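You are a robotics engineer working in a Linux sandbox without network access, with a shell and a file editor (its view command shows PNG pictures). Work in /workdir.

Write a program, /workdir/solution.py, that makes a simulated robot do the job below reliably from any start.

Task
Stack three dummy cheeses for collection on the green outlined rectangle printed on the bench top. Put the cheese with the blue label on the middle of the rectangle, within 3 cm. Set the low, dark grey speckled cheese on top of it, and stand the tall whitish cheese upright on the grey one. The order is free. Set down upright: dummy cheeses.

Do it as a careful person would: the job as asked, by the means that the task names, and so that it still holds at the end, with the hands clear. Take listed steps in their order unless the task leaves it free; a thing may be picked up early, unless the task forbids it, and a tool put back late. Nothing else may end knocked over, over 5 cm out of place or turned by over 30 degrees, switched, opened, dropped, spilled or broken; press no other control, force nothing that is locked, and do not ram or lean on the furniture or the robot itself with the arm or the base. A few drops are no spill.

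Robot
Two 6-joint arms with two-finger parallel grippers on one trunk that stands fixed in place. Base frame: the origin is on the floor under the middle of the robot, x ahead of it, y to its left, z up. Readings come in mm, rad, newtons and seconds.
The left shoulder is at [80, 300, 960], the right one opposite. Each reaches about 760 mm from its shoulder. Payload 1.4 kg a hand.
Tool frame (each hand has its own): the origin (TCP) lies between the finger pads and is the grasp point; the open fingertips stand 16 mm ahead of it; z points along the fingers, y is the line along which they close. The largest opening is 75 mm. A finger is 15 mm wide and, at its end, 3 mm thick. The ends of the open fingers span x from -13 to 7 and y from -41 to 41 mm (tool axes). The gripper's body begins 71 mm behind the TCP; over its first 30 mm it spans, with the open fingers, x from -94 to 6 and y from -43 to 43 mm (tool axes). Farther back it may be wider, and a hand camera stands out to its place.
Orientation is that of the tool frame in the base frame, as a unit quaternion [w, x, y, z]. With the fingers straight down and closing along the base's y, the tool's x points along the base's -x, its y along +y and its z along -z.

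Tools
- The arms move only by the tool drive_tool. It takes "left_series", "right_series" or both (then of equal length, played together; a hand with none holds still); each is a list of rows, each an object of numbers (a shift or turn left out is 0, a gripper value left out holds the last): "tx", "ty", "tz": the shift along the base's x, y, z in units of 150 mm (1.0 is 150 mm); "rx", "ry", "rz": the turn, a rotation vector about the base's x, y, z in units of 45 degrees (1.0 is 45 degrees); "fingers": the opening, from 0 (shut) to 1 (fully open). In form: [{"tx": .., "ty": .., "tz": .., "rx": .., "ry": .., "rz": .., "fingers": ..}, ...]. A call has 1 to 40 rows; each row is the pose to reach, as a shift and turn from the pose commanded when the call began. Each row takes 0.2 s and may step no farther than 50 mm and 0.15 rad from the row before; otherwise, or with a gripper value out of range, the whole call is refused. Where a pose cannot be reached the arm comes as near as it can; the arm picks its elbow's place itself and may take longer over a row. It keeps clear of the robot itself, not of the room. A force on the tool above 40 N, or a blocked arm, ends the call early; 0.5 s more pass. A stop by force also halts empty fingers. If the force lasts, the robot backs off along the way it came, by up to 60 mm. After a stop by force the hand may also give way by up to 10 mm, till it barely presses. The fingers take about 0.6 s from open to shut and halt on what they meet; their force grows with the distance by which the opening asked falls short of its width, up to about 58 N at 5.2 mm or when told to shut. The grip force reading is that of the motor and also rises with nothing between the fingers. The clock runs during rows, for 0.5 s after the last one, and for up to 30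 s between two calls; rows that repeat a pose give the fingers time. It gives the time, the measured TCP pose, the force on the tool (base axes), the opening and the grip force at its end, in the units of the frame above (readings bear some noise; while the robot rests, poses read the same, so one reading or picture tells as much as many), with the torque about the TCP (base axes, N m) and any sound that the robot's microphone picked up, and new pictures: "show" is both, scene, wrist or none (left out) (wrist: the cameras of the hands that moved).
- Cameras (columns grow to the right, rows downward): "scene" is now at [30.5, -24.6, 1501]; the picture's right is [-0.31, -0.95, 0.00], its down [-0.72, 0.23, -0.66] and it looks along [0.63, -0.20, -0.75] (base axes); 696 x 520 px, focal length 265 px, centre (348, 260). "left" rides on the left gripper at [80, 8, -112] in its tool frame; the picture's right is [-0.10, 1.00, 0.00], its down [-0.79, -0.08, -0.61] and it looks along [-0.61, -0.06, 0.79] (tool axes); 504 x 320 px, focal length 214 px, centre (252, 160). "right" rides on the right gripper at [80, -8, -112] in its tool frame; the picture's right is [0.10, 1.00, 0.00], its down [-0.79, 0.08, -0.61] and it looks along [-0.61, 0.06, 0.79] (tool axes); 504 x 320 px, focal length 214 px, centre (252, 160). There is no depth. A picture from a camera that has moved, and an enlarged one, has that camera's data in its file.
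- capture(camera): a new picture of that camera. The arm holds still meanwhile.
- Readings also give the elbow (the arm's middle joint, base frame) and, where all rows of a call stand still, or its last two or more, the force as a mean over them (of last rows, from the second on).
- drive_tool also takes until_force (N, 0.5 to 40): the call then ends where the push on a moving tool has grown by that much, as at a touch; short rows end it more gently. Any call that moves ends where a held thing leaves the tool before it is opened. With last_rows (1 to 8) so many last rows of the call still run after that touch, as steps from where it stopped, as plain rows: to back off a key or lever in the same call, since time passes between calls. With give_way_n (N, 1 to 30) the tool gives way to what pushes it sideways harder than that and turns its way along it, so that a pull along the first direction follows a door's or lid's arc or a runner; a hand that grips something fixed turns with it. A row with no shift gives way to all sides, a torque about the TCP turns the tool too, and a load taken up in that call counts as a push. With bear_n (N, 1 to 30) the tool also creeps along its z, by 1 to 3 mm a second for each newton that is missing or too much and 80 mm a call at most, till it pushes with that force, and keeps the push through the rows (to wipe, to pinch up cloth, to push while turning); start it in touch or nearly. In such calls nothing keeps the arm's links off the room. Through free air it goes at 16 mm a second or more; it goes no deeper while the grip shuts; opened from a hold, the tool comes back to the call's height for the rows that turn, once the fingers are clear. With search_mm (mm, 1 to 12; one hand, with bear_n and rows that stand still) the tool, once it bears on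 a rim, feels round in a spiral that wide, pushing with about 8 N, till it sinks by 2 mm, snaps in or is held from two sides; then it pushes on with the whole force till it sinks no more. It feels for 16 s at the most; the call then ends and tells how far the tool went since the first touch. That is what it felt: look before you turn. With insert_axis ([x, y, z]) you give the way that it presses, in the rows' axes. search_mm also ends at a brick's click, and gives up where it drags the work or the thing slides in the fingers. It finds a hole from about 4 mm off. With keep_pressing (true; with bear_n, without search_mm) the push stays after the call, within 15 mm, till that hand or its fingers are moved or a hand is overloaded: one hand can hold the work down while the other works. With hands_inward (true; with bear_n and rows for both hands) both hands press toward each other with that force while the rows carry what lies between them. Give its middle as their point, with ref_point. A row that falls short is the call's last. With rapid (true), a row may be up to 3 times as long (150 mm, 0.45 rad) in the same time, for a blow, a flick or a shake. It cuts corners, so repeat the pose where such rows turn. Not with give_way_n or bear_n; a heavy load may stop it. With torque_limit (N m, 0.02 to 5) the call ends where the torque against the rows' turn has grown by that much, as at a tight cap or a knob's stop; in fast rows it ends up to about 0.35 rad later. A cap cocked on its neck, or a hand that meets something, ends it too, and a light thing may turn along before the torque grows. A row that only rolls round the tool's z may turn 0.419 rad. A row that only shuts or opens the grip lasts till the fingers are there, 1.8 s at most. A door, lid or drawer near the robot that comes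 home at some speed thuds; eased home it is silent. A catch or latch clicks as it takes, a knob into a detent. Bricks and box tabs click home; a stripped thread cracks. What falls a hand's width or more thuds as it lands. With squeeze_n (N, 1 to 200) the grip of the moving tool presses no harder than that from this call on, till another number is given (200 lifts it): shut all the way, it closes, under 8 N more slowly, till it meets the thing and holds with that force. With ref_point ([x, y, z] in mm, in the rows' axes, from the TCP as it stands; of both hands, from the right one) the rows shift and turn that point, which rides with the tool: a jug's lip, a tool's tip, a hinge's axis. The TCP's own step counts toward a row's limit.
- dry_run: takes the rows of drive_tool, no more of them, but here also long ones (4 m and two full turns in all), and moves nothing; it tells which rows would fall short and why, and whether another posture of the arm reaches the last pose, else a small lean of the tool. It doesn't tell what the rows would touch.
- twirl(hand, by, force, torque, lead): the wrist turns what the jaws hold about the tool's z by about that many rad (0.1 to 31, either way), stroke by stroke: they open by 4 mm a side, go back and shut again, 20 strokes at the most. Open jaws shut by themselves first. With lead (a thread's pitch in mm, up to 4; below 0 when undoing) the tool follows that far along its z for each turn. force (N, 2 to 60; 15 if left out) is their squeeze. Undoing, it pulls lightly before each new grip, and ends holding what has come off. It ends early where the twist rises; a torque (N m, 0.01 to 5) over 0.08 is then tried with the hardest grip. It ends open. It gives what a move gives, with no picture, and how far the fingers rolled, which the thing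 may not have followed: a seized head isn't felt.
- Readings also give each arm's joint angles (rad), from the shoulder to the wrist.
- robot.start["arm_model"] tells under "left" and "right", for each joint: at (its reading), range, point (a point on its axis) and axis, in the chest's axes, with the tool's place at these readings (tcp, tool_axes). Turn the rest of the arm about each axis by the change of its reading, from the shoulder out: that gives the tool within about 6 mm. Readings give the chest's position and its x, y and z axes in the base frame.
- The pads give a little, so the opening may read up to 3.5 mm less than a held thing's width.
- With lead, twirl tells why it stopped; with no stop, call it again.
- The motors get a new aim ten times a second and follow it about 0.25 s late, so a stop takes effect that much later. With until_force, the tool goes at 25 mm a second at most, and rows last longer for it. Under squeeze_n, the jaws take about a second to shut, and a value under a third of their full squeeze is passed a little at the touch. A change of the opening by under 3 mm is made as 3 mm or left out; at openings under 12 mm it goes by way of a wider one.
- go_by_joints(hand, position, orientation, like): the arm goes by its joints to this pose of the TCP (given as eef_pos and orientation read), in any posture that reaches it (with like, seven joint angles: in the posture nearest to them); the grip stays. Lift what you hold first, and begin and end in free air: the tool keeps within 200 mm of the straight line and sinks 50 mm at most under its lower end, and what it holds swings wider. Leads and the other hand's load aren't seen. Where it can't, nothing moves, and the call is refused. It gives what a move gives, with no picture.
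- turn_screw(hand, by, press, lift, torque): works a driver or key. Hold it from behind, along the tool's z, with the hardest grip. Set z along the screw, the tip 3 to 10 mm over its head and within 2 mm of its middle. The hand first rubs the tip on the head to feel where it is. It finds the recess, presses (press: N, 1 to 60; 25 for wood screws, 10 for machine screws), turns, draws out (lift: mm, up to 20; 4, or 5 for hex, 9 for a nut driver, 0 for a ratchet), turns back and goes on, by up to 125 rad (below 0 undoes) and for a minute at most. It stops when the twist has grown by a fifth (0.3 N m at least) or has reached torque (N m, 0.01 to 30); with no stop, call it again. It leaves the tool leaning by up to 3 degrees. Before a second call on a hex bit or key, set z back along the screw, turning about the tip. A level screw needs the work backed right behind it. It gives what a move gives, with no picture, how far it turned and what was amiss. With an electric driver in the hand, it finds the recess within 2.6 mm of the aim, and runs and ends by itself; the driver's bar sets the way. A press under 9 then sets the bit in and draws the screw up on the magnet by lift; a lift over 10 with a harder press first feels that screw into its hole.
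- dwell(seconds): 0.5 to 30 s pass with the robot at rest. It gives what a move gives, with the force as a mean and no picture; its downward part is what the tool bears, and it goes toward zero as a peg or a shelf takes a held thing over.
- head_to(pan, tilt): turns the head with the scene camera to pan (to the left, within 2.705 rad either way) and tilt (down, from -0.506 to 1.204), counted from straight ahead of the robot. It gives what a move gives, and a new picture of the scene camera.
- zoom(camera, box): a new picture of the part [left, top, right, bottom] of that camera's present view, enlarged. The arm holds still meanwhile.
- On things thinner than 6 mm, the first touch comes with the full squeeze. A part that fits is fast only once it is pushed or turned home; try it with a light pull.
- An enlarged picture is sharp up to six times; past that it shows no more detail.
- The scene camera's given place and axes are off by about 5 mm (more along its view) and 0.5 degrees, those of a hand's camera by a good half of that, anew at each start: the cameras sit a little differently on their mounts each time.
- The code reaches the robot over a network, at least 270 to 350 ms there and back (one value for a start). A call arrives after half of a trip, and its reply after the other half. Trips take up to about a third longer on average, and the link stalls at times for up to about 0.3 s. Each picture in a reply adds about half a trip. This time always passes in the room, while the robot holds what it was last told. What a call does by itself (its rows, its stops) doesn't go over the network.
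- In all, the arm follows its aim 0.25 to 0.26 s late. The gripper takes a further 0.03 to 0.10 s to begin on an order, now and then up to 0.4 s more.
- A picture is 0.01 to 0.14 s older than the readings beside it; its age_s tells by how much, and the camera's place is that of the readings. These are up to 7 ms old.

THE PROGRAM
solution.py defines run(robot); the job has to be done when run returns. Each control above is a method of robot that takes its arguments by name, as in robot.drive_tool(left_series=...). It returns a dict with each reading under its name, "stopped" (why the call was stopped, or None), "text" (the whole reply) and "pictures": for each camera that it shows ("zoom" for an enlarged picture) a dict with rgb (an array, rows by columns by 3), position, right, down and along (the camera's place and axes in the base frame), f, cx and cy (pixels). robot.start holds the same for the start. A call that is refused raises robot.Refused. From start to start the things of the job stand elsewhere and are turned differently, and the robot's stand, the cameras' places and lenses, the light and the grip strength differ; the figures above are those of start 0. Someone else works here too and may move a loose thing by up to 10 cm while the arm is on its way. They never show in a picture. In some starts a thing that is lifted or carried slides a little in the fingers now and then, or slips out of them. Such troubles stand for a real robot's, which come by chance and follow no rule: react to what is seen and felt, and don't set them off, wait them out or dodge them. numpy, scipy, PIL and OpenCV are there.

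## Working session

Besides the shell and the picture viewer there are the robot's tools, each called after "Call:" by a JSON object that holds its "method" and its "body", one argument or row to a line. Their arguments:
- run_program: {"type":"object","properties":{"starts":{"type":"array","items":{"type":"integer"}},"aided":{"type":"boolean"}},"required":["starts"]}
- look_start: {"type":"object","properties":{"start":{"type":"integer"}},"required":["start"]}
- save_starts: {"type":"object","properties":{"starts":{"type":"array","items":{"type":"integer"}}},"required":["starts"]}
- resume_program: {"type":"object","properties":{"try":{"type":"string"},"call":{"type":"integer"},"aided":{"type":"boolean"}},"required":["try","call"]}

Start 0 reads:
t: 0.0
left_eef_pos: [306.1, 300.5, 886.1]
left_orientation: [0.002, 0.004, 1.0, 0.003]
left_ft_force: [0.3, -1.4, -0.6]
left_wrist_torque: [0.02, -0.02, 0.01]
left_opening: 75.0
left_gripper_force: 0.0
left_joint angles: [0.005, 0.134, 0.0, 2.063, 0.941, 1.578, -0.003]
left_elbow: [116.0, 299.8, 1222.0]
right_eef_pos: [398.3, -302.6, 885.4]
right_orientation: [0.004, 0.0, 1.0, -0.003]
right_ft_force: [-0.4, 0.5, -0.1]
right_wrist_torque: [0.03, -0.03, -0.02]
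right_opening: 75.0
right_gripper_force: 0.1
right_joint angles: [-0.003, 0.464, 0.0, 1.628, 1.042, 1.576, -0.003]
right_elbow: [198.1, -301.0, 1195.9]
chest position: [0.1, 0.2, 959.9]
chest axes: [[1.0, 0.0, 0.0], [0.0, 1.0, 0.0], [0.0, 0.0, 1.0]]
head pan, tilt: [-0.312, 0.853]
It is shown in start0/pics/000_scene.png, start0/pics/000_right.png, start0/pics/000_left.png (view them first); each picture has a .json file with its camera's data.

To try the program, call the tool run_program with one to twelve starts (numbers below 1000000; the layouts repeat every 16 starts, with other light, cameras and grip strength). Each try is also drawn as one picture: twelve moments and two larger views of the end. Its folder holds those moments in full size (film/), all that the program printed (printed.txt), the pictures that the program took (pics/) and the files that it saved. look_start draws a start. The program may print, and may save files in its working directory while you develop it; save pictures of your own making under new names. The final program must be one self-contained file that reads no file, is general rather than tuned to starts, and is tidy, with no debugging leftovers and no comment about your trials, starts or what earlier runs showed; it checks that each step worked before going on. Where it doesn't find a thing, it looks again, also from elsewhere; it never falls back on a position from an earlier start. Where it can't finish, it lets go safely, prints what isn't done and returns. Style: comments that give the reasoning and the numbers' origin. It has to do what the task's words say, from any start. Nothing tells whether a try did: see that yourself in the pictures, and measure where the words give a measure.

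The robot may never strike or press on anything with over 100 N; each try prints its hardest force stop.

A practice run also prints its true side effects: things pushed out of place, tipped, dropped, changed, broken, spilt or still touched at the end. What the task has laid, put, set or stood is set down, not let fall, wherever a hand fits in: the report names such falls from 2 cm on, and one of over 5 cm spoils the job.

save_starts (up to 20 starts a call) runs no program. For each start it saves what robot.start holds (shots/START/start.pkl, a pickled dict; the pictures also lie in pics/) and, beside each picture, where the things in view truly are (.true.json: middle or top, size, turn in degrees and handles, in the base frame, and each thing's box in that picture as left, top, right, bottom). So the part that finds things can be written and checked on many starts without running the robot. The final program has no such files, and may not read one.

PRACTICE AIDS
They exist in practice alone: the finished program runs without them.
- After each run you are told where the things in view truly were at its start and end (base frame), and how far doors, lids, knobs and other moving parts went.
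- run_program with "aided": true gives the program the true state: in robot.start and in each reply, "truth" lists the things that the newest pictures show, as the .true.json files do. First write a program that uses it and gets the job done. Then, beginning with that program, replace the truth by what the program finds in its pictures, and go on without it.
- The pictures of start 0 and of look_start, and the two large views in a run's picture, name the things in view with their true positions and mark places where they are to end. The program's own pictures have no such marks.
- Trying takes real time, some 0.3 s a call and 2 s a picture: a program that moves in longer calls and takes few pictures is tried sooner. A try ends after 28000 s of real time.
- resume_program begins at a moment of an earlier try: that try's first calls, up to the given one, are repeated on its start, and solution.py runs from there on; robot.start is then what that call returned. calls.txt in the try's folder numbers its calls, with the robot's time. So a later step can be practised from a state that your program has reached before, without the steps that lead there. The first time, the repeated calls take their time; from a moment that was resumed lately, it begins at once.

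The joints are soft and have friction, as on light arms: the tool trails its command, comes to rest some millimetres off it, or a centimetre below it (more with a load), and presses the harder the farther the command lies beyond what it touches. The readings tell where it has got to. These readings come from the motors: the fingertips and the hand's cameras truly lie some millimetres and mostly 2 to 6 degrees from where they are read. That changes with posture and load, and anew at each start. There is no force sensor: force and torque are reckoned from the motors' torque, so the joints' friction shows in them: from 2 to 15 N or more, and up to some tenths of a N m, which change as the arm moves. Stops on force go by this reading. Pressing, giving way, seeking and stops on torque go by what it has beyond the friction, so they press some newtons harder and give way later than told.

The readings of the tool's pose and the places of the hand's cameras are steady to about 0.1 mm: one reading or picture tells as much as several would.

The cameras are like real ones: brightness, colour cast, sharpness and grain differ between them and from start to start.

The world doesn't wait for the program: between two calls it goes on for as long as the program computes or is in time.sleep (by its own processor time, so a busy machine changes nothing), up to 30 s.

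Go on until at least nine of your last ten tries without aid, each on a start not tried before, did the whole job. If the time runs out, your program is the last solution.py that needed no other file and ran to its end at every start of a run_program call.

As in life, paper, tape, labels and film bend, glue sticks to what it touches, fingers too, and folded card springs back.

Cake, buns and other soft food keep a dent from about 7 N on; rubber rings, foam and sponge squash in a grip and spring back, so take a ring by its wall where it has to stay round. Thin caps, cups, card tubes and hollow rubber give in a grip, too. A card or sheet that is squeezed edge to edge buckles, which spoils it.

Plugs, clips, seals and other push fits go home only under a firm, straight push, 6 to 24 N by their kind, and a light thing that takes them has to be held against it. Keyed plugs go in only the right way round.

```bash
cd /workdir; ls -laR . | head -50; for f in start0/pics/*.json; do echo $f; cat $f; echo; done; nproc; python3 -c "import cv2, scipy, numpy; print(cv2.__version__, scipy.__version__, numpy.__version__)"
```

```text
.:
total 16
drwxr-xr-x  4 agent agent 4096 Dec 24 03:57 .
drwxr-xr-x 22 root  root  4096 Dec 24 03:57 ..
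drwxr-xr-x  2 agent agent 4096 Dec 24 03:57 pics
drwxr-xr-x  3 agent agent 4096 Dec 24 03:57 start0

./pics:
total 8
drwxr-xr-x 2 agent agent 4096 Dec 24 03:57 .
drwxr-xr-x 4 agent agent 4096 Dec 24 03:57 ..

./start0:
total 12
drwxr-xr-x 3 agent agent 4096 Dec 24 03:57 .
drwxr-xr-x 4 agent agent 4096 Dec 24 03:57 ..
drwxr-xr-x 2 agent agent 4096 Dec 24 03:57 pics

./start0/pics:
total 916
drwxr-xr-x 2 agent agent   4096 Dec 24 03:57 .
drwxr-xr-x 3 agent agent   4096 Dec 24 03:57 ..
-rw-r--r-- 1 agent agent    194 Jan  1  1970 000_left.json
-rw-r--r-- 1 agent agent 194578 Jan  1  1970 000_left.png
-rw-r--r-- 1 agent agent    197 Jan  1  1970 000_right.json
-rw-r--r-- 1 agent agent 205821 Jan  1  1970 000_right.png
-rw-r--r-- 1 agent agent    196 Jan  1  1970 000_scene.json
-rw-r--r-- 1 agent agent 508119 Jan  1  1970 000_scene.png
start0/pics/000_left.json
{"position": [225.6, 307.6, 997.1], "right": [0.1055, 0.9944, 0.0078], "down": [0.7844, -0.088, 0.614], "along": [0.6112, -0.0586, -0.7893], "f": 213.6, "cx": 252.0, "cy": 160.0, "age_s": 0.044}
start0/pics/000_right.json
{"position": [318.6, -309.1, 995.7], "right": [-0.0966, 0.9953, -0.0052], "down": [0.7831, 0.0792, 0.6168], "along": [0.6144, 0.0555, -0.7871], "f": 213.6, "cx": 252.0, "cy": 160.0, "age_s": 0.037}
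start0/pics/000_scene.json
{"position": [30.5, -24.6, 1501.0], "right": [-0.3066, -0.9518, 0.0], "down": [-0.7169, 0.2309, -0.6578], "along": [0.6261, -0.2017, -0.7532], "f": 265.1, "cx": 348.0, "cy": 260.0, "age_s": 0.042}
2
4.12.0 1.16.1 2.3.5
```

View /workdir/start0/pics/000_scene.png

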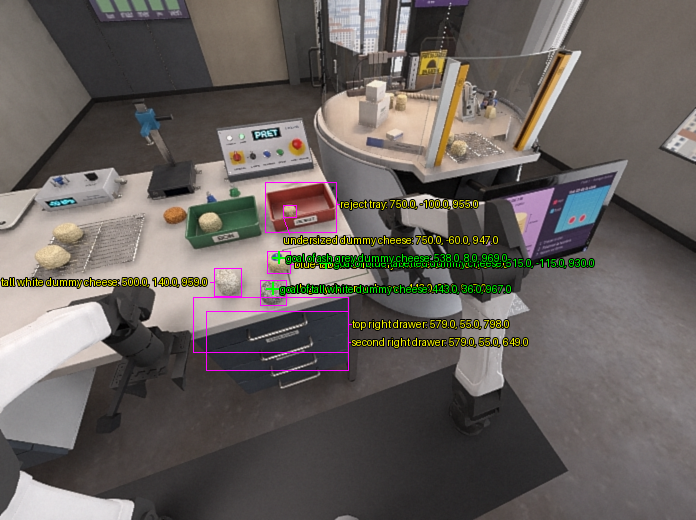

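View /workdir/start0/pics/000_right.png

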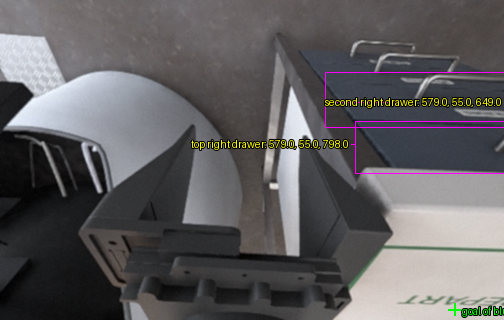

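View /workdir/start0/pics/000_left.png

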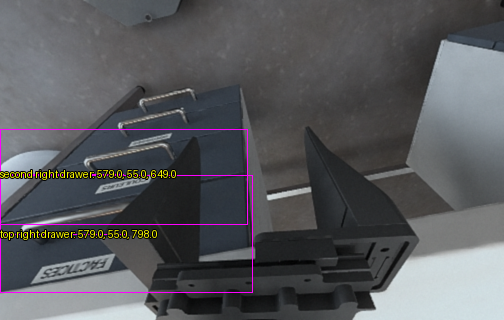

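Call:
{"method": "save_starts", "body": {
  "starts": [0,1,2,3,4,5,6,7,8,9,10,11,12,13,14,15]
}}

```text
shots/0: start.pkl, pics/000_scene.true.json, pics/000_right.true.json, pics/000_left.true.json
shots/1: start.pkl, pics/000_scene.true.json, pics/000_right.true.json, pics/000_left.true.json
shots/2: start.pkl, pics/000_scene.true.json, pics/000_right.true.json, pics/000_left.true.json
shots/3: start.pkl, pics/000_scene.true.json, pics/000_right.true.json, pics/000_left.true.json
shots/4: start.pkl, pics/000_scene.true.json, pics/000_right.true.json, pics/000_left.true.json
shots/5: start.pkl, pics/000_scene.true.json, pics/000_right.true.json, pics/000_left.true.json
shots/6: start.pkl, pics/000_scene.true.json, pics/000_right.true.json, pics/000_left.true.json
shots/7: start.pkl, pics/000_scene.true.json, pics/000_right.true.json, pics/000_left.true.json
shots/8: start.pkl, pics/000_scene.true.json, pics/000_right.true.json, pics/000_left.true.json
shots/9: start.pkl, pics/000_scene.true.json, pics/000_right.true.json, pics/000_left.true.json
shots/10: start.pkl, pics/000_scene.true.json, pics/000_right.true.json, pics/000_left.true.json
shots/11: start.pkl, pics/000_scene.true.json, pics/000_right.true.json, pics/000_left.true.json
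shots/12: start.pkl, pics/000_scene.true.json, pics/000_right.true.json, pics/000_left.true.json
shots/13: start.pkl, pics/000_scene.true.json, pics/000_right.true.json, pics/000_left.true.json
shots/14: start.pkl, pics/000_scene.true.json, pics/000_right.true.json, pics/000_left.true.json
shots/15: start.pkl, pics/000_scene.true.json, pics/000_right.true.json, pics/000_left.true.json
```

```bash
cd /workdir; ls shots/0 shots/0/pics; cat shots/0/pics/000_scene.true.json; echo; python3 -c "
import pickle
d=pickle.load(open('shots/0/start.pkl','rb'))
for k,v in d.items():
    if k!='pictures': print(k,':',v)
for k,v in d['pictures'].items(): print(k,{a:(b if a!='rgb' else b.shape) for a,b in v.items()})
"
```

```text
shots/0:
pics
start.pkl

shots/0/pics:
000_left.json
000_left.png
000_left.true.json
000_right.json
000_right.png
000_right.true.json
000_scene.json
000_scene.png
000_scene.true.json
{"time_s": 0.0, "things": [{"name": "blue-labelled dummy cheese", "centre": [538.0, 8.0, 948.0], "size": [60.0, 60.0, 36.0], "yaw": -4.0, "tilt": 0, "foot_top_z": [930.0, 966.0], "box": [267, 251, 290, 273]}, {"name": "green pick-up mark", "top": [515.0, -115.0, 930.0], "size": [220.0, 170.0], "yaw": -90.0}, {"name": "ash grey dummy cheese", "centre": [443.0, 36.0, 947.0], "size": [62.0, 62.0, 34.0], "yaw": -85.0, "tilt": 0, "foot_top_z": [930.0, 964.0], "box": [260, 280, 286, 305]}, {"name": "tall white dummy cheese", "centre": [500.0, 140.0, 959.0], "size": [52.0, 52.0, 58.0], "yaw": -90.0, "tilt": 0, "foot_top_z": [930.0, 988.0], "box": [214, 268, 241, 296]}, {"name": "top right drawer", "centre": [579.0, 55.0, 798.0], "handles": [[405.0, 55.0, 806.0]], "moves": "slides", "axis": [-1.0, 0.0, 0.0], "now": 0.0, "shut_open": [0.0, 380.0], "box": [193, 297, 348, 352]}, {"name": "reject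 tray", "centre": [750.0, -100.0, 955.0], "size": [200.0, 150.0, 50.0], "yaw": -90.0, "tilt": 0, "foot_top_z": [930.0, 980.0], "box": [265, 182, 336, 232]}, {"name": "undersized dummy cheese", "centre": [750.0, -60.0, 947.0], "size": [42.0, 42.0, 26.0], "yaw": -90.0, "tilt": 0, "foot_top_z": [934.0, 960.0], "box": [283, 205, 296, 217]}, {"name": "second right drawer", "centre": [579.0, 55.0, 649.0], "handles": [[405.0, 55.0, 658.0]], "moves": "slides", "axis": [-1.0, 0.0, 0.0], "now": 0.0, "shut_open": [0.0, 380.0], "box": [206, 311, 348, 370]}]}
stopped : None
text : t: 0.0
left_eef_pos: [306.1, 300.5, 886.1]
left_orientation: [0.002, 0.004, 1.0, 0.003]
left_ft_force: [0.3, -1.4, -0.6]
left_wrist_torque: [0.02, -0.02, 0.01]
left_opening: 75.0
left_gripper_force: 0.0
left_joint angles: [0.005, 0.134, 0.0, 2.063, 0.941, 1.578, -0.003]
left_elbow: [116.0, 299.8, 1222.0]
right_eef_pos: [398.3, -302.6, 885.4]
right_orientation: [0.004, 0.0, 1.0, -0.003]
right_ft_force: [-0.4, 0.5, -0.1]
right_wrist_torque: [0.03, -0.03, -0.02]
right_opening: 75.0
right_gripper_force: 0.1
right_joint angles: [-0.003, 0.464, 0.0, 1.628, 1.042, 1.576, -0.003]
right_elbow: [198.1, -301.0, 1195.9]
chest position: [0.1, 0.2, 959.9]
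chest axes: [[1.0, 0.0, 0.0], [0.0, 1.0, 0.0], [0.0, 0.0, 1.0]]
head pan, tilt: [-0.312, 0.853]
t : 0.0
left_eef_pos : [306.1, 300.5, 886.1]
left_orientation : [0.002, 0.004, 1.0, 0.003]
left_ft_force : [0.3, -1.4, -0.6]
left_wrist_torque : [0.02, -0.02, 0.01]
left_opening : 75.0
left_gripper_force : 0.0
left_joint angles : [0.005, 0.134, 0.0, 2.063, 0.941, 1.578, -0.003]
left_elbow : [116.0, 299.8, 1222.0]
right_eef_pos : [398.3, -302.6, 885.4]
right_orientation : [0.004, 0.0, 1.0, -0.003]
right_ft_force : [-0.4, 0.5, -0.1]
right_wrist_torque : [0.03, -0.03, -0.02]
right_opening : 75.0
right_gripper_force : 0.1
right_joint angles : [-0.003, 0.464, 0.0, 1.628, 1.042, 1.576, -0.003]
right_elbow : [198.1, -301.0, 1195.9]
chest position : [0.1, 0.2, 959.9]
chest axes : [[1.0, 0.0, 0.0], [0.0, 1.0, 0.0], [0.0, 0.0, 1.0]]
head pan, tilt : [-0.312, 0.853]
arm_model : {'left': {'at': [0.00436, 0.13526, 0.0, 2.06211, 0.94108, 1.57778, -0.00279], 'range': [[-2.58309, 3.01942], [-1.53589, 2.05949], [0.0, 0.0], [0.03491, 3.05433], [-1.53589, 1.53589], [0.03491, 3.10669], [-2.05949, 2.05949]], 'point': [[60.0, 300.0, -40.9], [80.0, 299.9, 0.0], [80.0, 299.9, 0.0], [115.6, 299.7, 261.6], [349.2, 298.7, 166.5], [389.0, 298.5, 92.7], [349.6, 299.0, 57.2]], 'axis': [[0.0, 0.0, -1.0], [0.0044, 1.0, 0.0], [0.0, 0.0, 0.0], [0.0044, 1.0, 0.0], [0.0044, 1.0, 0.0], [1.0, -0.0044, 0.0031], [-0.0032, -0.0069, 1.0]], 'slides': [False, False, False, False, False, False, False], 'tcp': [306.0, 300.2, -73.9], 'tool_axes': [[-1.0, 0.0073, -0.0031], [0.0073, 1.0, 0.0069], [0.0032, 0.0069, -1.0]]}, 'right': {'at': [-0.00419, 0.46461, 0.0, 1.62769, 1.04283, 1.57586, -0.00401], 'range': [[-2.58309, 3.01942], [-1.53589, 2.05949], [0.0, 0.0], [0.03491, 3.05433], [-1.53589, 1.53589], [0.03491, 3.10669], [-2.05949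, 2.05949]], 'point': [[60.0, -300.0, -40.9], [80.0, -300.1, 0.0], [80.0, -300.1, 0.0], [198.3, -300.6, 236.0], [440.6, -301.6, 166.0], [480.6, -301.8, 92.3], [441.3, -301.8, 56.7]], 'axis': [[0.0, 0.0, 1.0], [0.0043, 1.0, 0.0], [0.0, 0.0, 0.0], [0.0043, 1.0, 0.0], [0.0043, 1.0, 0.0], [-1.0, 0.0043, -0.0067], [0.0066, -0.0052, -1.0]], 'slides': [False, False, False, False, False, False, False], 'tcp': [398.2, -302.5, -74.6], 'tool_axes': [[-1.0, 0.0002, -0.0066], [0.0002, 1.0, -0.0052], [0.0066, -0.0052, -1.0]]}}
scene {'position': array([  30.5,  -24.6, 1501. ]), 'right': array([-0.3066, -0.9518,  0.    ]), 'down': array([-0.7169,  0.2309, -0.6578]), 'along': array([ 0.6261, -0.2017, -0.7532]), 'f': 265.1, 'cx': 348.0, 'cy': 260.0, 'age_s': 0.042, 'rgb': (520, 696, 3)}
right {'position': array([ 318.6, -309.1,  995.7]), 'right': array([-0.0966,  0.9953, -0.0052]), 'down': array([0.7831, 0.0792, 0.6168]), 'along': array([ 0.6144,  0.0555, -0.7871]), 'f': 213.6, 'cx': 252.0, 'cy': 160.0, 'age_s': 0.037, 'rgb': (320, 504, 3)}
left {'position': array([225.6, 307.6, 997.1]), 'right': array([0.1055, 0.9944, 0.0078]), 'down': array([ 0.7844, -0.088 ,  0.614 ]), 'along': array([ 0.6112, -0.0586, -0.7893]), 'f': 213.6, 'cx': 252.0, 'cy': 160.0, 'age_s': 0.044, 'rgb': (320, 504, 3)}
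```

```bash
cd /workdir; python3 -c "
import pickle, json, numpy as np
from PIL import Image
ims=[]
for s in range(16):
    d=pickle.load(open(f'shots/{s}/start.pkl','rb'))
    print(s, d['left_eef_pos'], d['right_eef_pos'], d['chest position'], d['head pan, tilt'], d['pictures']['scene']['position'], d['pictures']['scene']['f'])
    t=json.load(open(f'shots/{s}/pics/000_scene.true.json'))
    ims.append(d['pictures']['scene']['rgb'])
for k in range(4):
    a=ims[4*k:4*k+4]
    Image.fromarray(np.vstack([np.hstack(a[:2]),np.hstack(a[2:])])).save(f'pics/m{k}.png')
"
```

```text
0 [306.1, 300.5, 886.1] [398.3, -302.6, 885.4] [0.1, 0.2, 959.9] [-0.312, 0.853] [  30.5  -24.6 1501. ] 265.1
1 [392.9, 299.5, 889.5] [397.9, -297.5, 884.3] [-0.0, 0.1, 959.9] [-0.229, 0.695] [  39.6  -19.9 1514.4] 330.3
2 [305.6, 301.2, 885.3] [306.9, -301.7, 884.8] [0.1, -0.0, 960.1] [-0.037, 0.829] [  35.7   -3.  1503. ] 344.3
3 [307.9, 300.3, 885.0] [306.6, -300.4, 884.9] [0.0, 0.0, 959.9] [-0.058, 0.967] [  27.6   -4.2 1492.2] 274.2
4 [306.2, 299.8, 885.1] [397.0, -298.3, 884.6] [0.1, -0.2, 960.1] [0.157, 0.658] [  42.2   14.  1517.6] 352.0
5 [306.5, 300.4, 884.2] [397.1, -298.9, 884.1] [-0.1, -0.0, 960.1] [-0.009, 0.77] [ 3.8600e+01 -7.0000e-01  1.5079e+03] 263.9
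6 [305.7, 302.7, 884.8] [306.9, -300.4, 884.5] [-0.0, 0.2, 960.1] [-0.375, 0.773] [  32.5  -31.  1507.5] 296.3
7 [393.5, 300.6, 893.0] [397.9, -302.6, 884.5] [-0.2, 0.0, 959.9] [-0.187, 0.691] [  40.5  -16.3 1514.7] 350.6
8 [305.9, 302.1, 885.2] [399.3, -301.3, 884.5] [0.1, -0.1, 960.1] [0.098, 0.857] [  33.8    7.9 1500.7] 347.4
9 [306.4, 302.2, 884.6] [305.4, -300.1, 884.3] [-0.3, 0.1, 959.9] [-0.072, 0.955] [  28.3   -5.3 1493.1] 339.5
10 [306.7, 298.7, 884.6] [396.1, -302.9, 884.2] [-0.0, -0.1, 959.9] [0.162, 0.728] [  39.4   14.  1511.4] 355.1
11 [307.7, 297.3, 884.7] [397.4, -300.8, 883.8] [0.0, -0.1, 960.0] [0.133, 0.684] [  41.5   11.7 1515.3] 315.8
12 [306.0, 301.8, 885.5] [307.3, -300.5, 884.8] [0.1, -0.2, 960.1] [-0.204, 0.953] [  27.   -15.1 1493.2] 261.8
13 [306.8, 300.1, 885.2] [303.3, -301.0, 884.4] [0.0, 0.1, 959.9] [-0.344, 0.791] [  32.7  -28.2 1506.2] 317.3
14 [397.3, 302.7, 885.8] [294.1, -378.3, 884.5] [0.1, -0.0, 959.9] [-0.08, 0.881] [  32.5   -6.3 1498.6] 288.9
15 [397.6, 299.1, 885.6] [397.4, -297.8, 884.1] [-0.1, -0.2, 960.0] [-0.089, 0.831] [  35.3   -7.3 1502.8] 350.3
```

View /workdir/pics/m0.png

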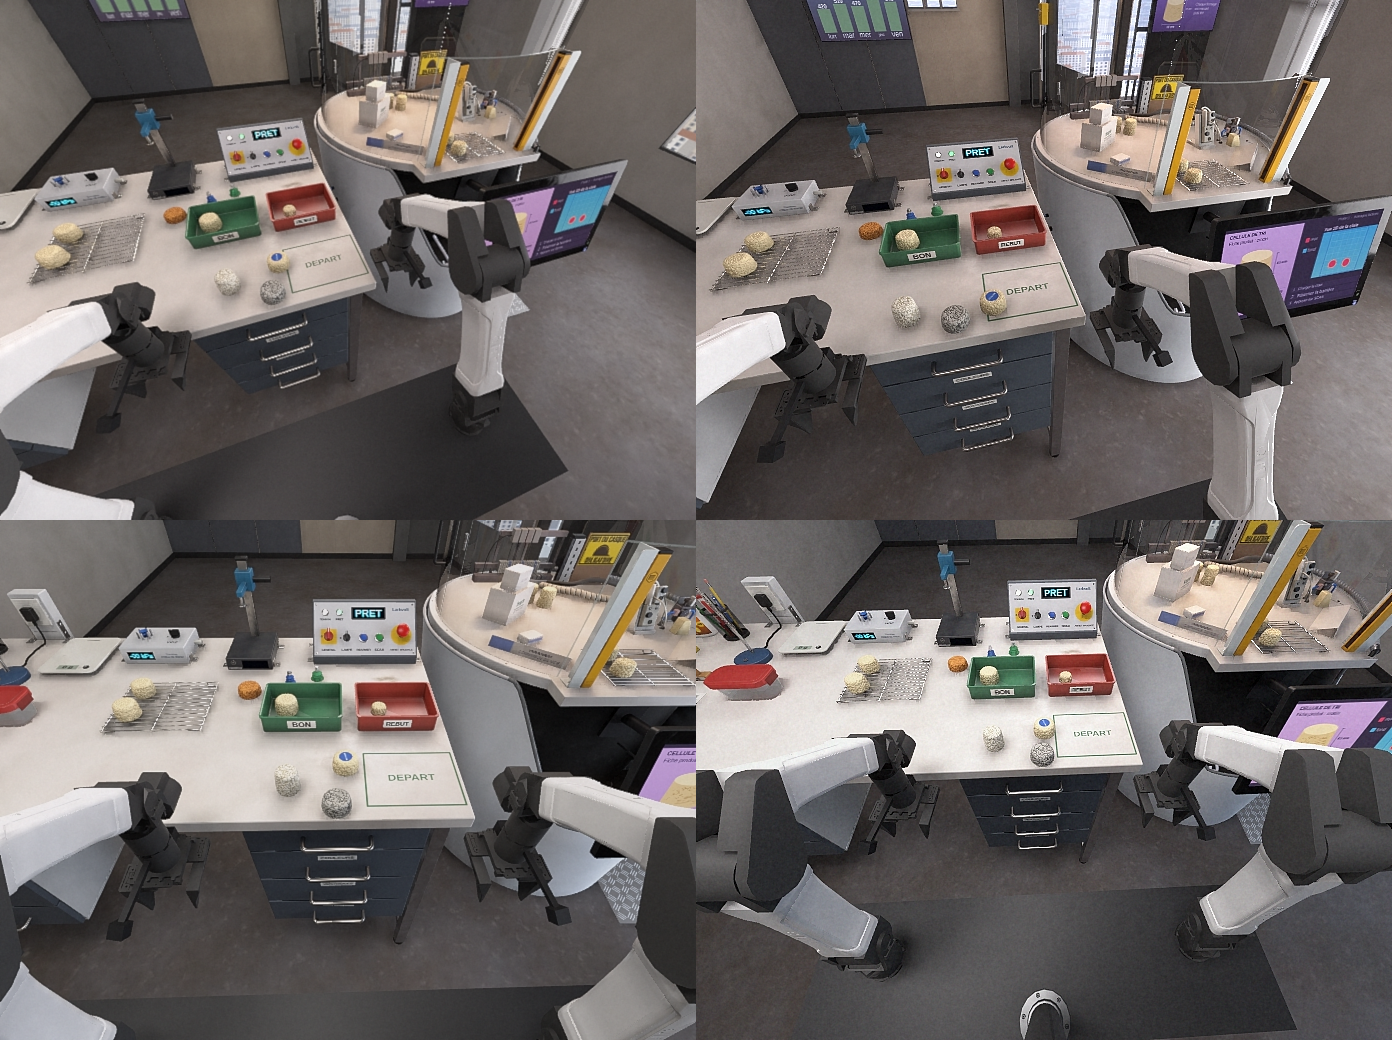

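View /workdir/pics/m1.png

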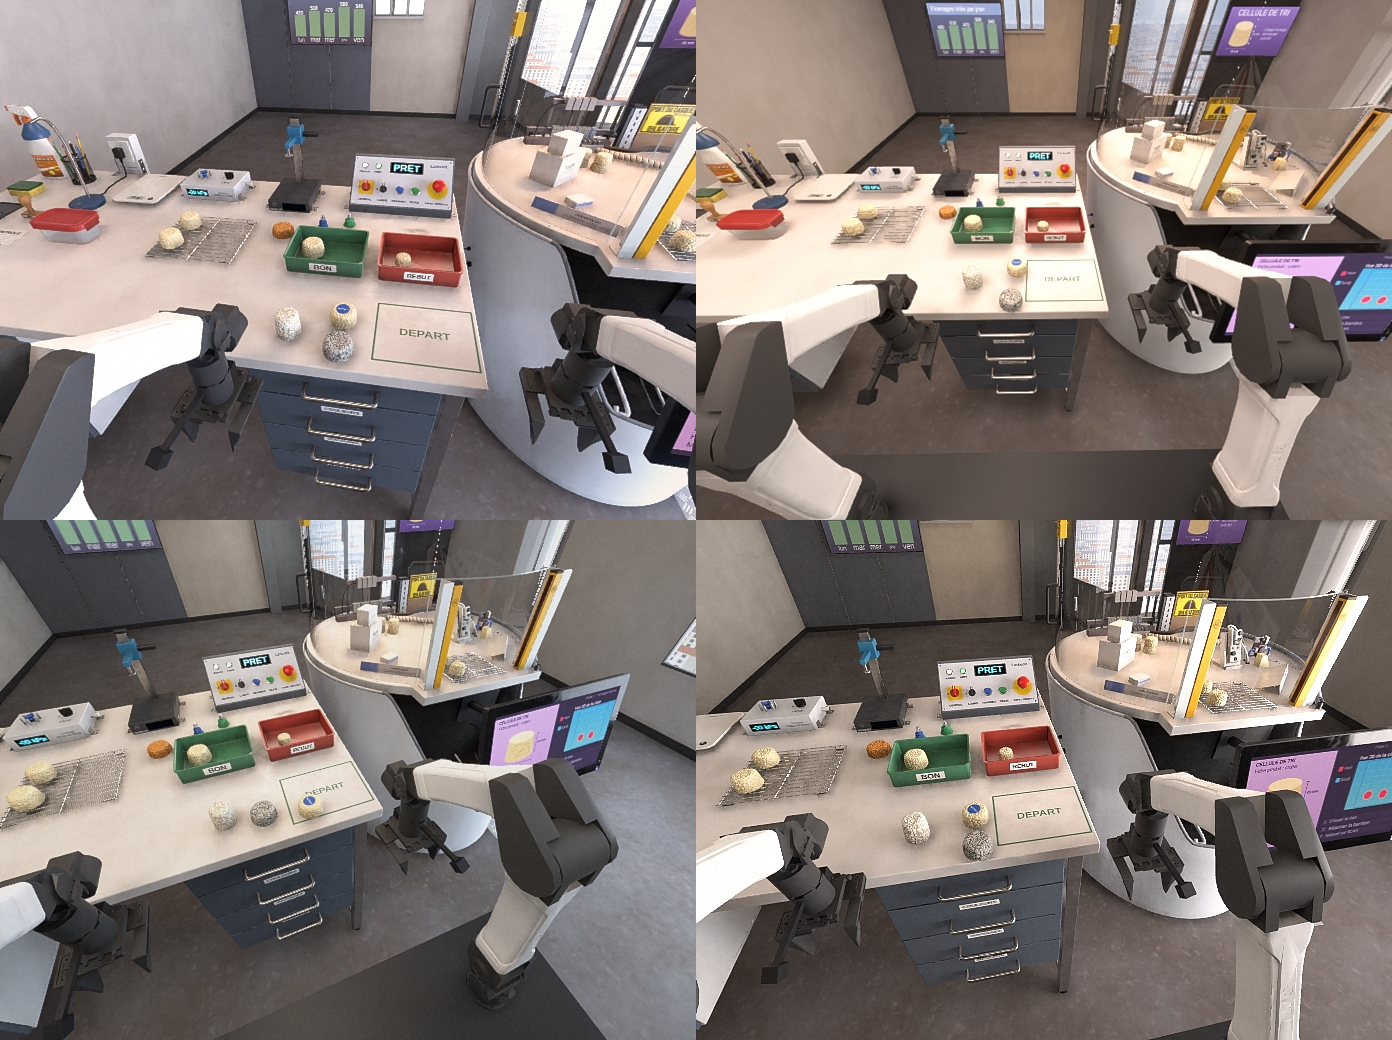

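View /workdir/pics/m2.png

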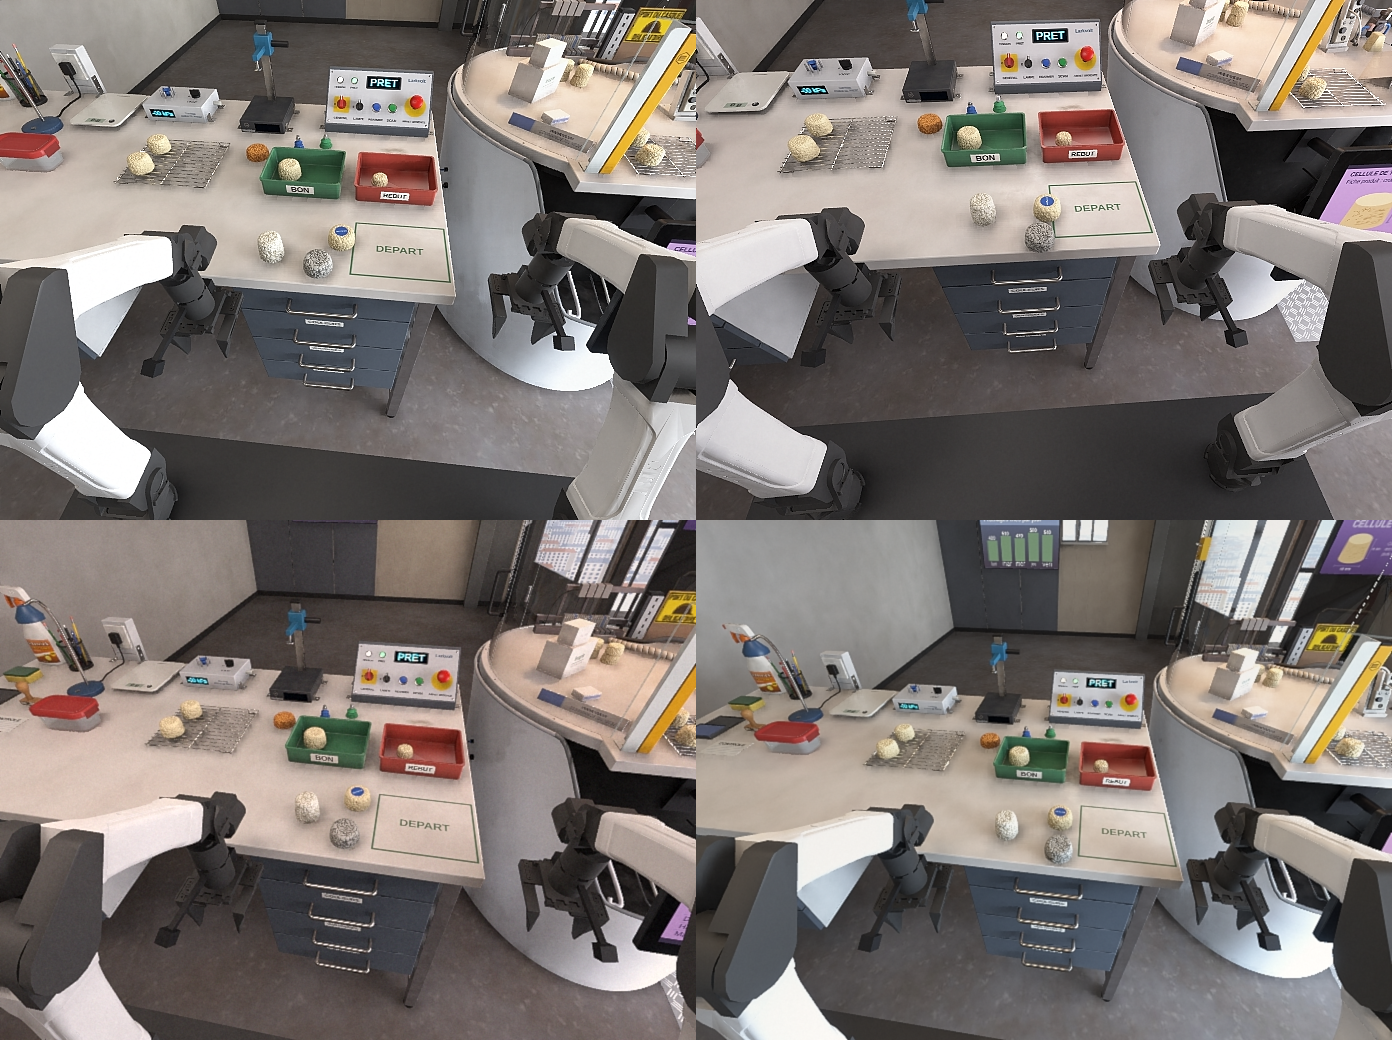

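View /workdir/pics/m3.png

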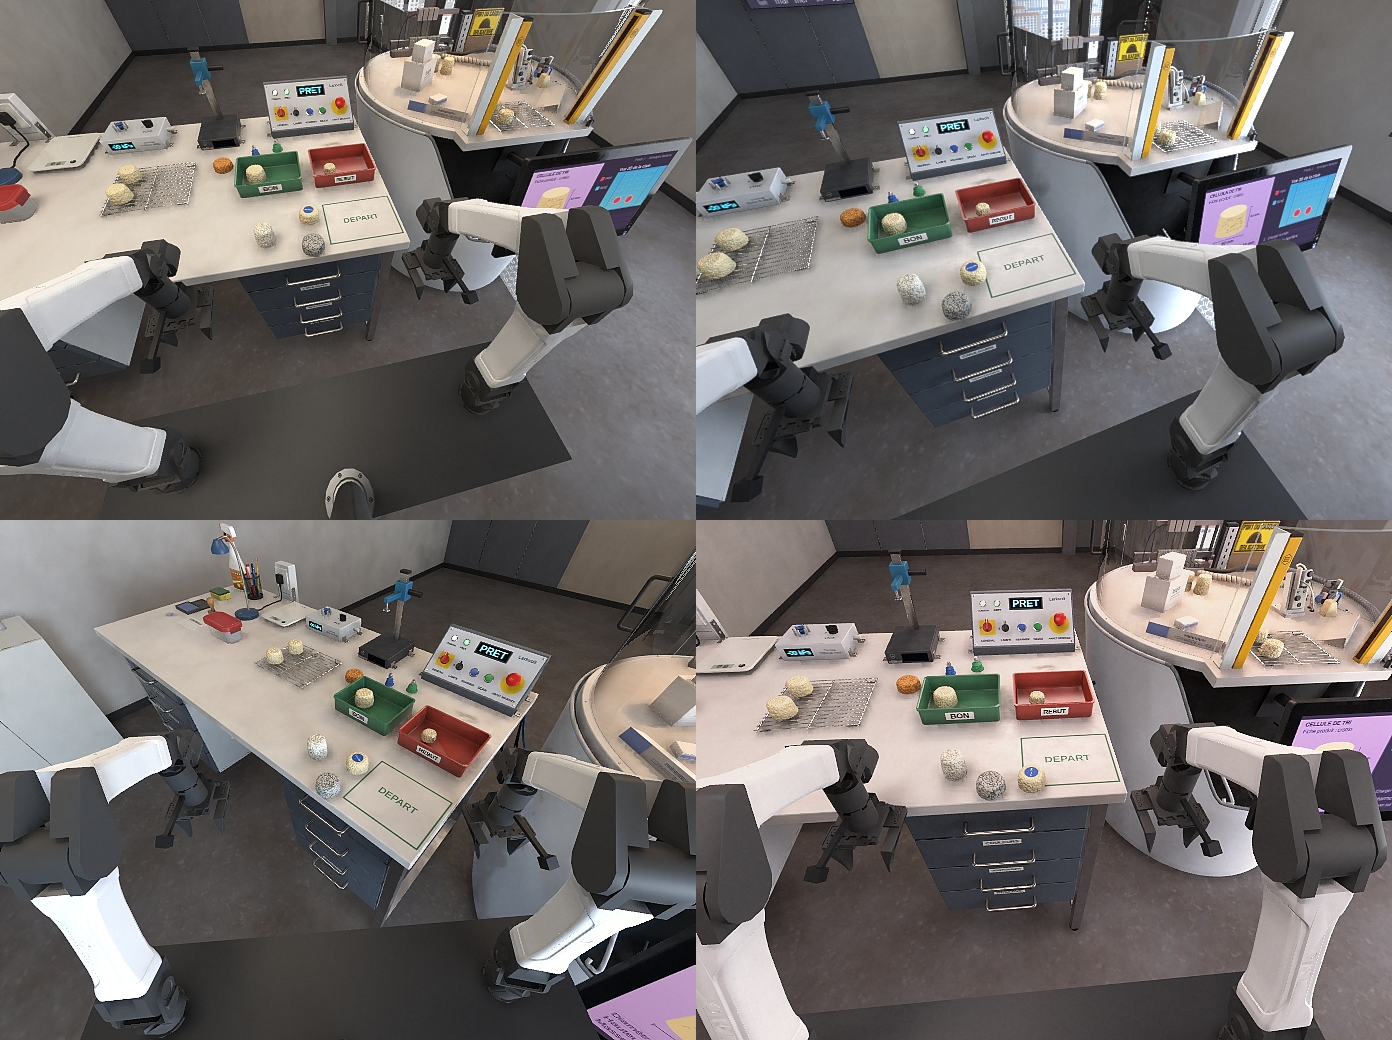

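```bash
cd /workdir; python3 -c "
import json
for s in range(16):
    t=json.load(open(f'shots/{s}/pics/000_scene.true.json'))
    print('start',s)
    for th in t['things']:
        print('   ',th['name'],th.get('centre',th.get('top')),th.get('size'),th.get('yaw'),th.get('tilt'),th.get('foot_top_z'),th.get('handles'),th.get('now'))
"
```

```text
start 0
    blue-labelled dummy cheese [538.0, 8.0, 948.0] [60.0, 60.0, 36.0] -4.0 0 [930.0, 966.0] None None
    green pick-up mark [515.0, -115.0, 930.0] [220.0, 170.0] -90.0 None None None None
    ash grey dummy cheese [443.0, 36.0, 947.0] [62.0, 62.0, 34.0] -85.0 0 [930.0, 964.0] None None
    tall white dummy cheese [500.0, 140.0, 959.0] [52.0, 52.0, 58.0] -90.0 0 [930.0, 988.0] None None
    top right drawer [579.0, 55.0, 798.0] None None None None [[405.0, 55.0, 806.0]] 0.0
    reject tray [750.0, -100.0, 955.0] [200.0, 150.0, 50.0] -90.0 0 [930.0, 980.0] None None
    undersized dummy cheese [750.0, -60.0, 947.0] [42.0, 42.0, 26.0] -90.0 0 [934.0, 960.0] None None
    second right drawer [579.0, 55.0, 649.0] None None None None [[405.0, 55.0, 658.0]] 0.0
start 1
    blue-labelled dummy cheese [575.0, -26.0, 948.0] [60.0, 60.0, 36.0] -42.0 0 [930.0, 966.0] None None
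    green pick-up mark [615.0, -115.0, 930.0] [220.0, 170.0] -90.0 None None None None
    ash grey dummy cheese [545.0, 60.0, 947.0] [62.0, 62.0, 34.0] -90.0 0 [930.0, 964.0] None None
    tall white dummy cheese [579.0, 165.0, 959.0] [52.0, 52.0, 58.0] -109.0 0 [930.0, 988.0] None None
    top right drawer [679.0, 55.0, 798.0] None None None None [[505.0, 55.0, 806.0]] 0.0
    second right drawer [679.0, 55.0, 649.0] None None None None [[505.0, 55.0, 658.0]] 0.0
start 2
    blue-labelled dummy cheese [598.0, -17.0, 948.0] [60.0, 60.0, 36.0] -167.0 0 [930.0, 966.0] None None
    green pick-up mark [565.0, -165.0, 930.0] [220.0, 170.0] -90.0 None None None None
    ash grey dummy cheese [483.0, 4.0, 947.0] [62.0, 62.0, 34.0] -45.0 0 [930.0, 964.0] None None
    tall white dummy cheese [537.0, 108.0, 959.0] [52.0, 52.0, 58.0] -57.0 0 [930.0, 988.0] None None
    top right drawer [629.0, 5.0, 798.0] None None None None [[455.0, 5.0, 806.0]] 0.0
start 3
    blue-labelled dummy cheese [577.0, -30.0, 948.0] [60.0, 60.0, 36.0] -161.0 0 [930.0, 966.0] None None
    green pick-up mark [565.0, -165.0, 930.0] [220.0, 170.0] -90.0 None None None None
    ash grey dummy cheese [484.0, -20.0, 947.0] [62.0, 62.0, 34.0] 163.0 0 [930.0, 964.0] None None
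    tall white dummy cheese [534.0, 106.0, 959.0] [52.0, 52.0, 58.0] -69.0 0 [930.0, 988.0] None None
    top right drawer [629.0, 5.0, 798.0] None None None None [[455.0, 5.0, 806.0]] 0.0
start 4
    blue-labelled dummy cheese [579.0, 113.0, 948.0] [60.0, 60.0, 36.0] 90.0 0 [930.0, 966.0] None None
    green pick-up mark [565.0, -65.0, 930.0] [220.0, 170.0] -90.0 None None None None
    ash grey dummy cheese [495.0, 110.0, 947.0] [62.0, 62.0, 34.0] -90.0 0 [930.0, 964.0] None None
    tall white dummy cheese [528.0, 223.0, 959.0] [52.0, 52.0, 58.0] -161.0 0 [930.0, 988.0] None None
    top right drawer [629.0, 105.0, 798.0] None None None None [[455.0, 105.0, 806.0]] 0.0
    second right drawer [629.0, 105.0, 649.0] None None None None [[455.0, 105.0, 658.0]] 0.0
start 5
    blue-labelled dummy cheese [600.0, 69.0, 948.0] [60.0, 60.0, 36.0] -90.0 0 [930.0, 966.0] None None
    green pick-up mark [565.0, -65.0, 930.0] [220.0, 170.0] -90.0 None None None None
    ash grey dummy cheese [479.0, 78.0, 947.0] [62.0, 62.0, 34.0] -75.0 0 [930.0, 964.0] None None
    tall white dummy cheese [550.0, 190.0, 959.0] [52.0, 52.0, 58.0] -90.0 0 [930.0, 988.0] None None
    top right drawer [629.0, 105.0, 798.0] None None None None [[455.0, 105.0, 806.0]] 0.0
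    second right drawer [629.0, 105.0, 649.0] None None None None [[455.0, 105.0, 658.0]] 0.0
start 6
    blue-labelled dummy cheese [511.0, -110.0, 948.0] [60.0, 60.0, 36.0] 13.0 0 [930.0, 966.0] None None
    green pick-up mark [565.0, -165.0, 930.0] [220.0, 170.0] -90.0 None None None None
    ash grey dummy cheese [532.0, 0.0, 947.0] [62.0, 62.0, 34.0] -18.0 0 [930.0, 964.0] None None
    tall white dummy cheese [550.0, 90.0, 959.0] [52.0, 52.0, 58.0] -90.0 0 [930.0, 988.0] None None
    top right drawer [629.0, 5.0, 798.0] None None None None [[455.0, 5.0, 806.0]] 0.0
start 7
    blue-labelled dummy cheese [621.0, 34.0, 948.0] [60.0, 60.0, 36.0] 35.0 0 [930.0, 966.0] None None
    green pick-up mark [615.0, -115.0, 930.0] [220.0, 170.0] -90.0 None None None None
    ash grey dummy cheese [531.0, 32.0, 947.0] [62.0, 62.0, 34.0] -171.0 0 [930.0, 964.0] None None
    tall white dummy cheese [594.0, 161.0, 959.0] [52.0, 52.0, 58.0] 71.0 0 [930.0, 988.0] None None
    top right drawer [679.0, 55.0, 798.0] None None None None [[505.0, 55.0, 806.0]] 0.0
    second right drawer [679.0, 55.0, 649.0] None None None None [[505.0, 55.0, 658.0]] 0.0
start 8
    blue-labelled dummy cheese [576.0, 68.0, 948.0] [60.0, 60.0, 36.0] 101.0 0 [930.0, 966.0] None None
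    green pick-up mark [565.0, -65.0, 930.0] [220.0, 170.0] -90.0 None None None None
    ash grey dummy cheese [495.0, 110.0, 947.0] [62.0, 62.0, 34.0] -90.0 0 [930.0, 964.0] None None
    tall white dummy cheese [521.0, 216.0, 959.0] [52.0, 52.0, 58.0] -144.0 0 [930.0, 988.0] None None
    top right drawer [629.0, 105.0, 798.0] None None None None [[455.0, 105.0, 806.0]] 0.0
    second right drawer [629.0, 105.0, 649.0] None None None None [[455.0, 105.0, 658.0]] 0.0
start 9
    blue-labelled dummy cheese [557.0, -49.0, 948.0] [60.0, 60.0, 36.0] -180.0 0 [930.0, 966.0] None None
    green pick-up mark [565.0, -165.0, 930.0] [220.0, 170.0] -90.0 None None None None
    ash grey dummy cheese [476.0, -28.0, 947.0] [62.0, 62.0, 34.0] 79.0 0 [930.0, 964.0] None None
    tall white dummy cheese [550.0, 90.0, 959.0] [52.0, 52.0, 58.0] -90.0 0 [930.0, 988.0] None None
    top right drawer [629.0, 5.0, 798.0] None None None None [[455.0, 5.0, 806.0]] 0.0
start 10
    blue-labelled dummy cheese [608.0, 88.0, 948.0] [60.0, 60.0, 36.0] 126.0 0 [930.0, 966.0] None None
    green pick-up mark [565.0, -65.0, 930.0] [220.0, 170.0] -90.0 None None None None
    ash grey dummy cheese [503.0, 99.0, 947.0] [62.0, 62.0, 34.0] -90.0 0 [930.0, 964.0] None None
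    tall white dummy cheese [550.0, 190.0, 959.0] [52.0, 52.0, 58.0] -90.0 0 [930.0, 988.0] None None
    top right drawer [629.0, 105.0, 798.0] None None None None [[455.0, 105.0, 806.0]] 0.0
    second right drawer [629.0, 105.0, 649.0] None None None None [[455.0, 105.0, 658.0]] 0.0
start 11
    blue-labelled dummy cheese [580.0, 40.0, 948.0] [60.0, 60.0, 36.0] -90.0 0 [930.0, 966.0] None None
    green pick-up mark [565.0, -115.0, 930.0] [220.0, 170.0] -90.0 None None None None
    ash grey dummy cheese [487.0, 35.0, 947.0] [62.0, 62.0, 34.0] 119.0 0 [930.0, 964.0] None None
    tall white dummy cheese [530.0, 161.0, 959.0] [52.0, 52.0, 58.0] 116.0 0 [930.0, 988.0] None None
    top right drawer [629.0, 55.0, 798.0] None None None None [[455.0, 55.0, 806.0]] 0.0
start 12
    blue-labelled dummy cheese [595.0, -15.0, 948.0] [60.0, 60.0, 36.0] 70.0 0 [930.0, 966.0] None None
    green pick-up mark [565.0, -165.0, 930.0] [220.0, 170.0] -90.0 None None None None
    ash grey dummy cheese [481.0, -12.0, 947.0] [62.0, 62.0, 34.0] -64.0 0 [930.0, 964.0] None None
    tall white dummy cheese [531.0, 112.0, 959.0] [52.0, 52.0, 58.0] 142.0 0 [930.0, 988.0] None None
    top right drawer [629.0, 5.0, 798.0] None None None None [[455.0, 5.0, 806.0]] 0.0
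start 13
    blue-labelled dummy cheese [561.0, -35.0, 948.0] [60.0, 60.0, 36.0] -79.0 0 [930.0, 966.0] None None
    green pick-up mark [565.0, -165.0, 930.0] [220.0, 170.0] -90.0 None None None None
    ash grey dummy cheese [479.0, 18.0, 947.0] [62.0, 62.0, 34.0] 95.0 0 [930.0, 964.0] None None
    tall white dummy cheese [550.0, 106.0, 959.0] [52.0, 52.0, 58.0] -115.0 0 [930.0, 988.0] None None
    top right drawer [629.0, 5.0, 798.0] None None None None [[455.0, 5.0, 806.0]] 0.0
start 14
    blue-labelled dummy cheese [538.0, -76.0, 948.0] [60.0, 60.0, 36.0] -159.0 0 [930.0, 966.0] None None
    green pick-up mark [424.0, -163.0, 930.0] [220.0, 170.0] -135.0 None None None None
    ash grey dummy cheese [472.0, 4.0, 947.0] [62.0, 62.0, 34.0] 63.0 0 [930.0, 964.0] None None
    tall white dummy cheese [594.0, 28.0, 959.0] [52.0, 52.0, 58.0] -135.0 0 [930.0, 988.0] None None
    reject tray [601.0, -318.0, 955.0] [200.0, 150.0, 50.0] -135.0 0 [930.0, 980.0] None None
    undersized dummy cheese [629.0, -290.0, 947.0] [42.0, 42.0, 26.0] -135.0 0 [934.0, 960.0] None None
    top right drawer [590.0, -88.0, 798.0] None None None None [[467.0, 35.0, 806.0]] 0.0
start 15
    blue-labelled dummy cheese [544.0, -27.0, 948.0] [60.0, 60.0, 36.0] -6.0 0 [930.0, 966.0] None None
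    green pick-up mark [615.0, -115.0, 930.0] [220.0, 170.0] -90.0 None None None None
    ash grey dummy cheese [533.0, 60.0, 947.0] [62.0, 62.0, 34.0] -90.0 0 [930.0, 964.0] None None
    tall white dummy cheese [588.0, 140.0, 959.0] [52.0, 52.0, 58.0] -90.0 0 [930.0, 988.0] None None
    top right drawer [679.0, 55.0, 798.0] None None None None [[505.0, 55.0, 806.0]] 0.0
    second right drawer [679.0, 55.0, 649.0] None None None None [[505.0, 55.0, 658.0]] 0.0
```

```bash
mkdir -p /workdir/dev; cd /workdir/dev; cat > kin.py <<'E'
import numpy as np, pickle
from scipy.spatial.transform import Rotation as Rot
from scipy.optimize import least_squares
class Arm:
    def __init__(s, start, side):
        m=start['arm_model'][side]
        s.c=np.array(start['chest position']); 
        s.idx=[i for i,a in enumerate(m['axis']) if np.linalg.norm(a)>.5]
        s.at=np.array(m['at'])[s.idx]; s.rng=np.array(m['range'])[s.idx]
        s.pt=np.array(m['point'])[s.idx]+s.c; s.ax=np.array(m['axis'])[s.idx]
        s.ax/=np.linalg.norm(s.ax,axis=1)[:,None]
        s.tcp=np.array(m['tcp'])+s.c; s.R=Rot.from_matrix(np.array(m['tool_axes']).T).as_matrix()
    def fk(s,q):
        R=np.eye(3); t=np.zeros(3)
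        for i in range(6):
            Ri=Rot.from_rotvec(s.ax[i]*(q[i]-s.at[i])).as_matrix()
            t=t+R@(s.pt[i]-Ri@s.pt[i]); R=R@Ri
        return R@s.tcp+t, R@s.R
    def ik(s,p,R,q0=None):
        def f(q):
            a,B=s.fk(q); return np.r_[a-p,200*Rot.from_matrix(B@R.T).as_rotvec()]
        r=least_squares(f,s.at if q0 is None else q0,bounds=(s.rng[:,0],s.rng[:,1]))
        return r.x,np.linalg.norm(r.fun)
def ori(az,lean):
    return (Rot.from_euler('z',az)*Rot.from_euler('y',np.pi-lean)).as_matrix()
if __name__=='__main__':
    st=pickle.load(open('../shots/0/start.pkl','rb'))
    A=Arm(st,'right')
    print(ori(0,.5).round(2))
    for z in (955,1000,1060):
      print('z',z)
      for lean in (-60,-40,-20,0,20,30,40,45,50,55,60,70,80):
        row=[]
        for phi in (0,20,40,60,80,100,120):
            best=0;q=None
            R=ori(np.radians(phi),np.radians(lean))
            for r in range(400,790,10):
                q,e=A.ik(np.array([60+r,-300,z]),R,q)
                if e<.5: best=r
                elif best: break
            row.append(best)
        print(lean,row)
E
time python3 kin.py
```

```text
[[-0.88  0.    0.48]
 [ 0.    1.    0.  ]
 [-0.48  0.   -0.88]]
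z 955
-60 [0, 0, 0, 0, 0, 480, 610]
-40 [0, 0, 0, 0, 0, 490, 580]
-20 [0, 0, 0, 0, 410, 480, 540]
0 [410, 410, 420, 430, 440, 460, 470]
20 [520, 510, 510, 490, 460, 420, 0]
30 [560, 560, 540, 520, 470, 0, 0]
40 [610, 600, 580, 540, 470, 0, 0]
45 [630, 620, 600, 550, 470, 0, 0]
50 [650, 640, 610, 560, 470, 0, 0]
55 [680, 660, 630, 570, 470, 0, 0]
60 [690, 680, 650, 590, 460, 0, 0]
70 [730, 720, 680, 610, 0, 0, 0]
80 [750, 740, 710, 650, 0, 0, 0]
z 1000
-60 [0, 0, 0, 0, 0, 420, 600]
-40 [0, 0, 0, 0, 0, 440, 560]
-20 [0, 0, 0, 0, 0, 430, 500]
0 [0, 0, 0, 0, 0, 400, 420]
20 [490, 490, 480, 450, 410, 0, 0]
30 [540, 530, 520, 490, 420, 0, 0]
40 [590, 580, 550, 510, 420, 0, 0]
45 [610, 600, 570, 530, 420, 0, 0]
50 [630, 620, 590, 540, 410, 0, 0]
55 [660, 650, 610, 550, 0, 0, 0]
60 [680, 670, 630, 570, 0, 0, 0]
70 [720, 700, 670, 600, 0, 0, 0]
80 [750, 730, 700, 630, 0, 0, 0]
z 1060
-60 [0, 0, 0, 0, 0, 0, 580]
-40 [0, 0, 0, 0, 0, 0, 520]
-20 [0, 0, 0, 0, 0, 0, 420]
0 [0, 0, 0, 0, 0, 0, 0]
20 [430, 430, 410, 0, 0, 0, 0]
30 [490, 490, 470, 410, 0, 0, 0]
40 [550, 540, 510, 460, 0, 0, 0]
45 [570, 560, 530, 480, 0, 0, 0]
50 [600, 590, 560, 500, 0, 0, 0]
55 [630, 610, 580, 510, 0, 0, 0]
60 [650, 640, 600, 530, 0, 0, 0]
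70 [690, 680, 640, 560, 0, 0, 0]
80 [730, 710, 680, 610, 0, 0, 0]
real	1m5.935s
user	1m5.951s
sys	0m0.063s
```

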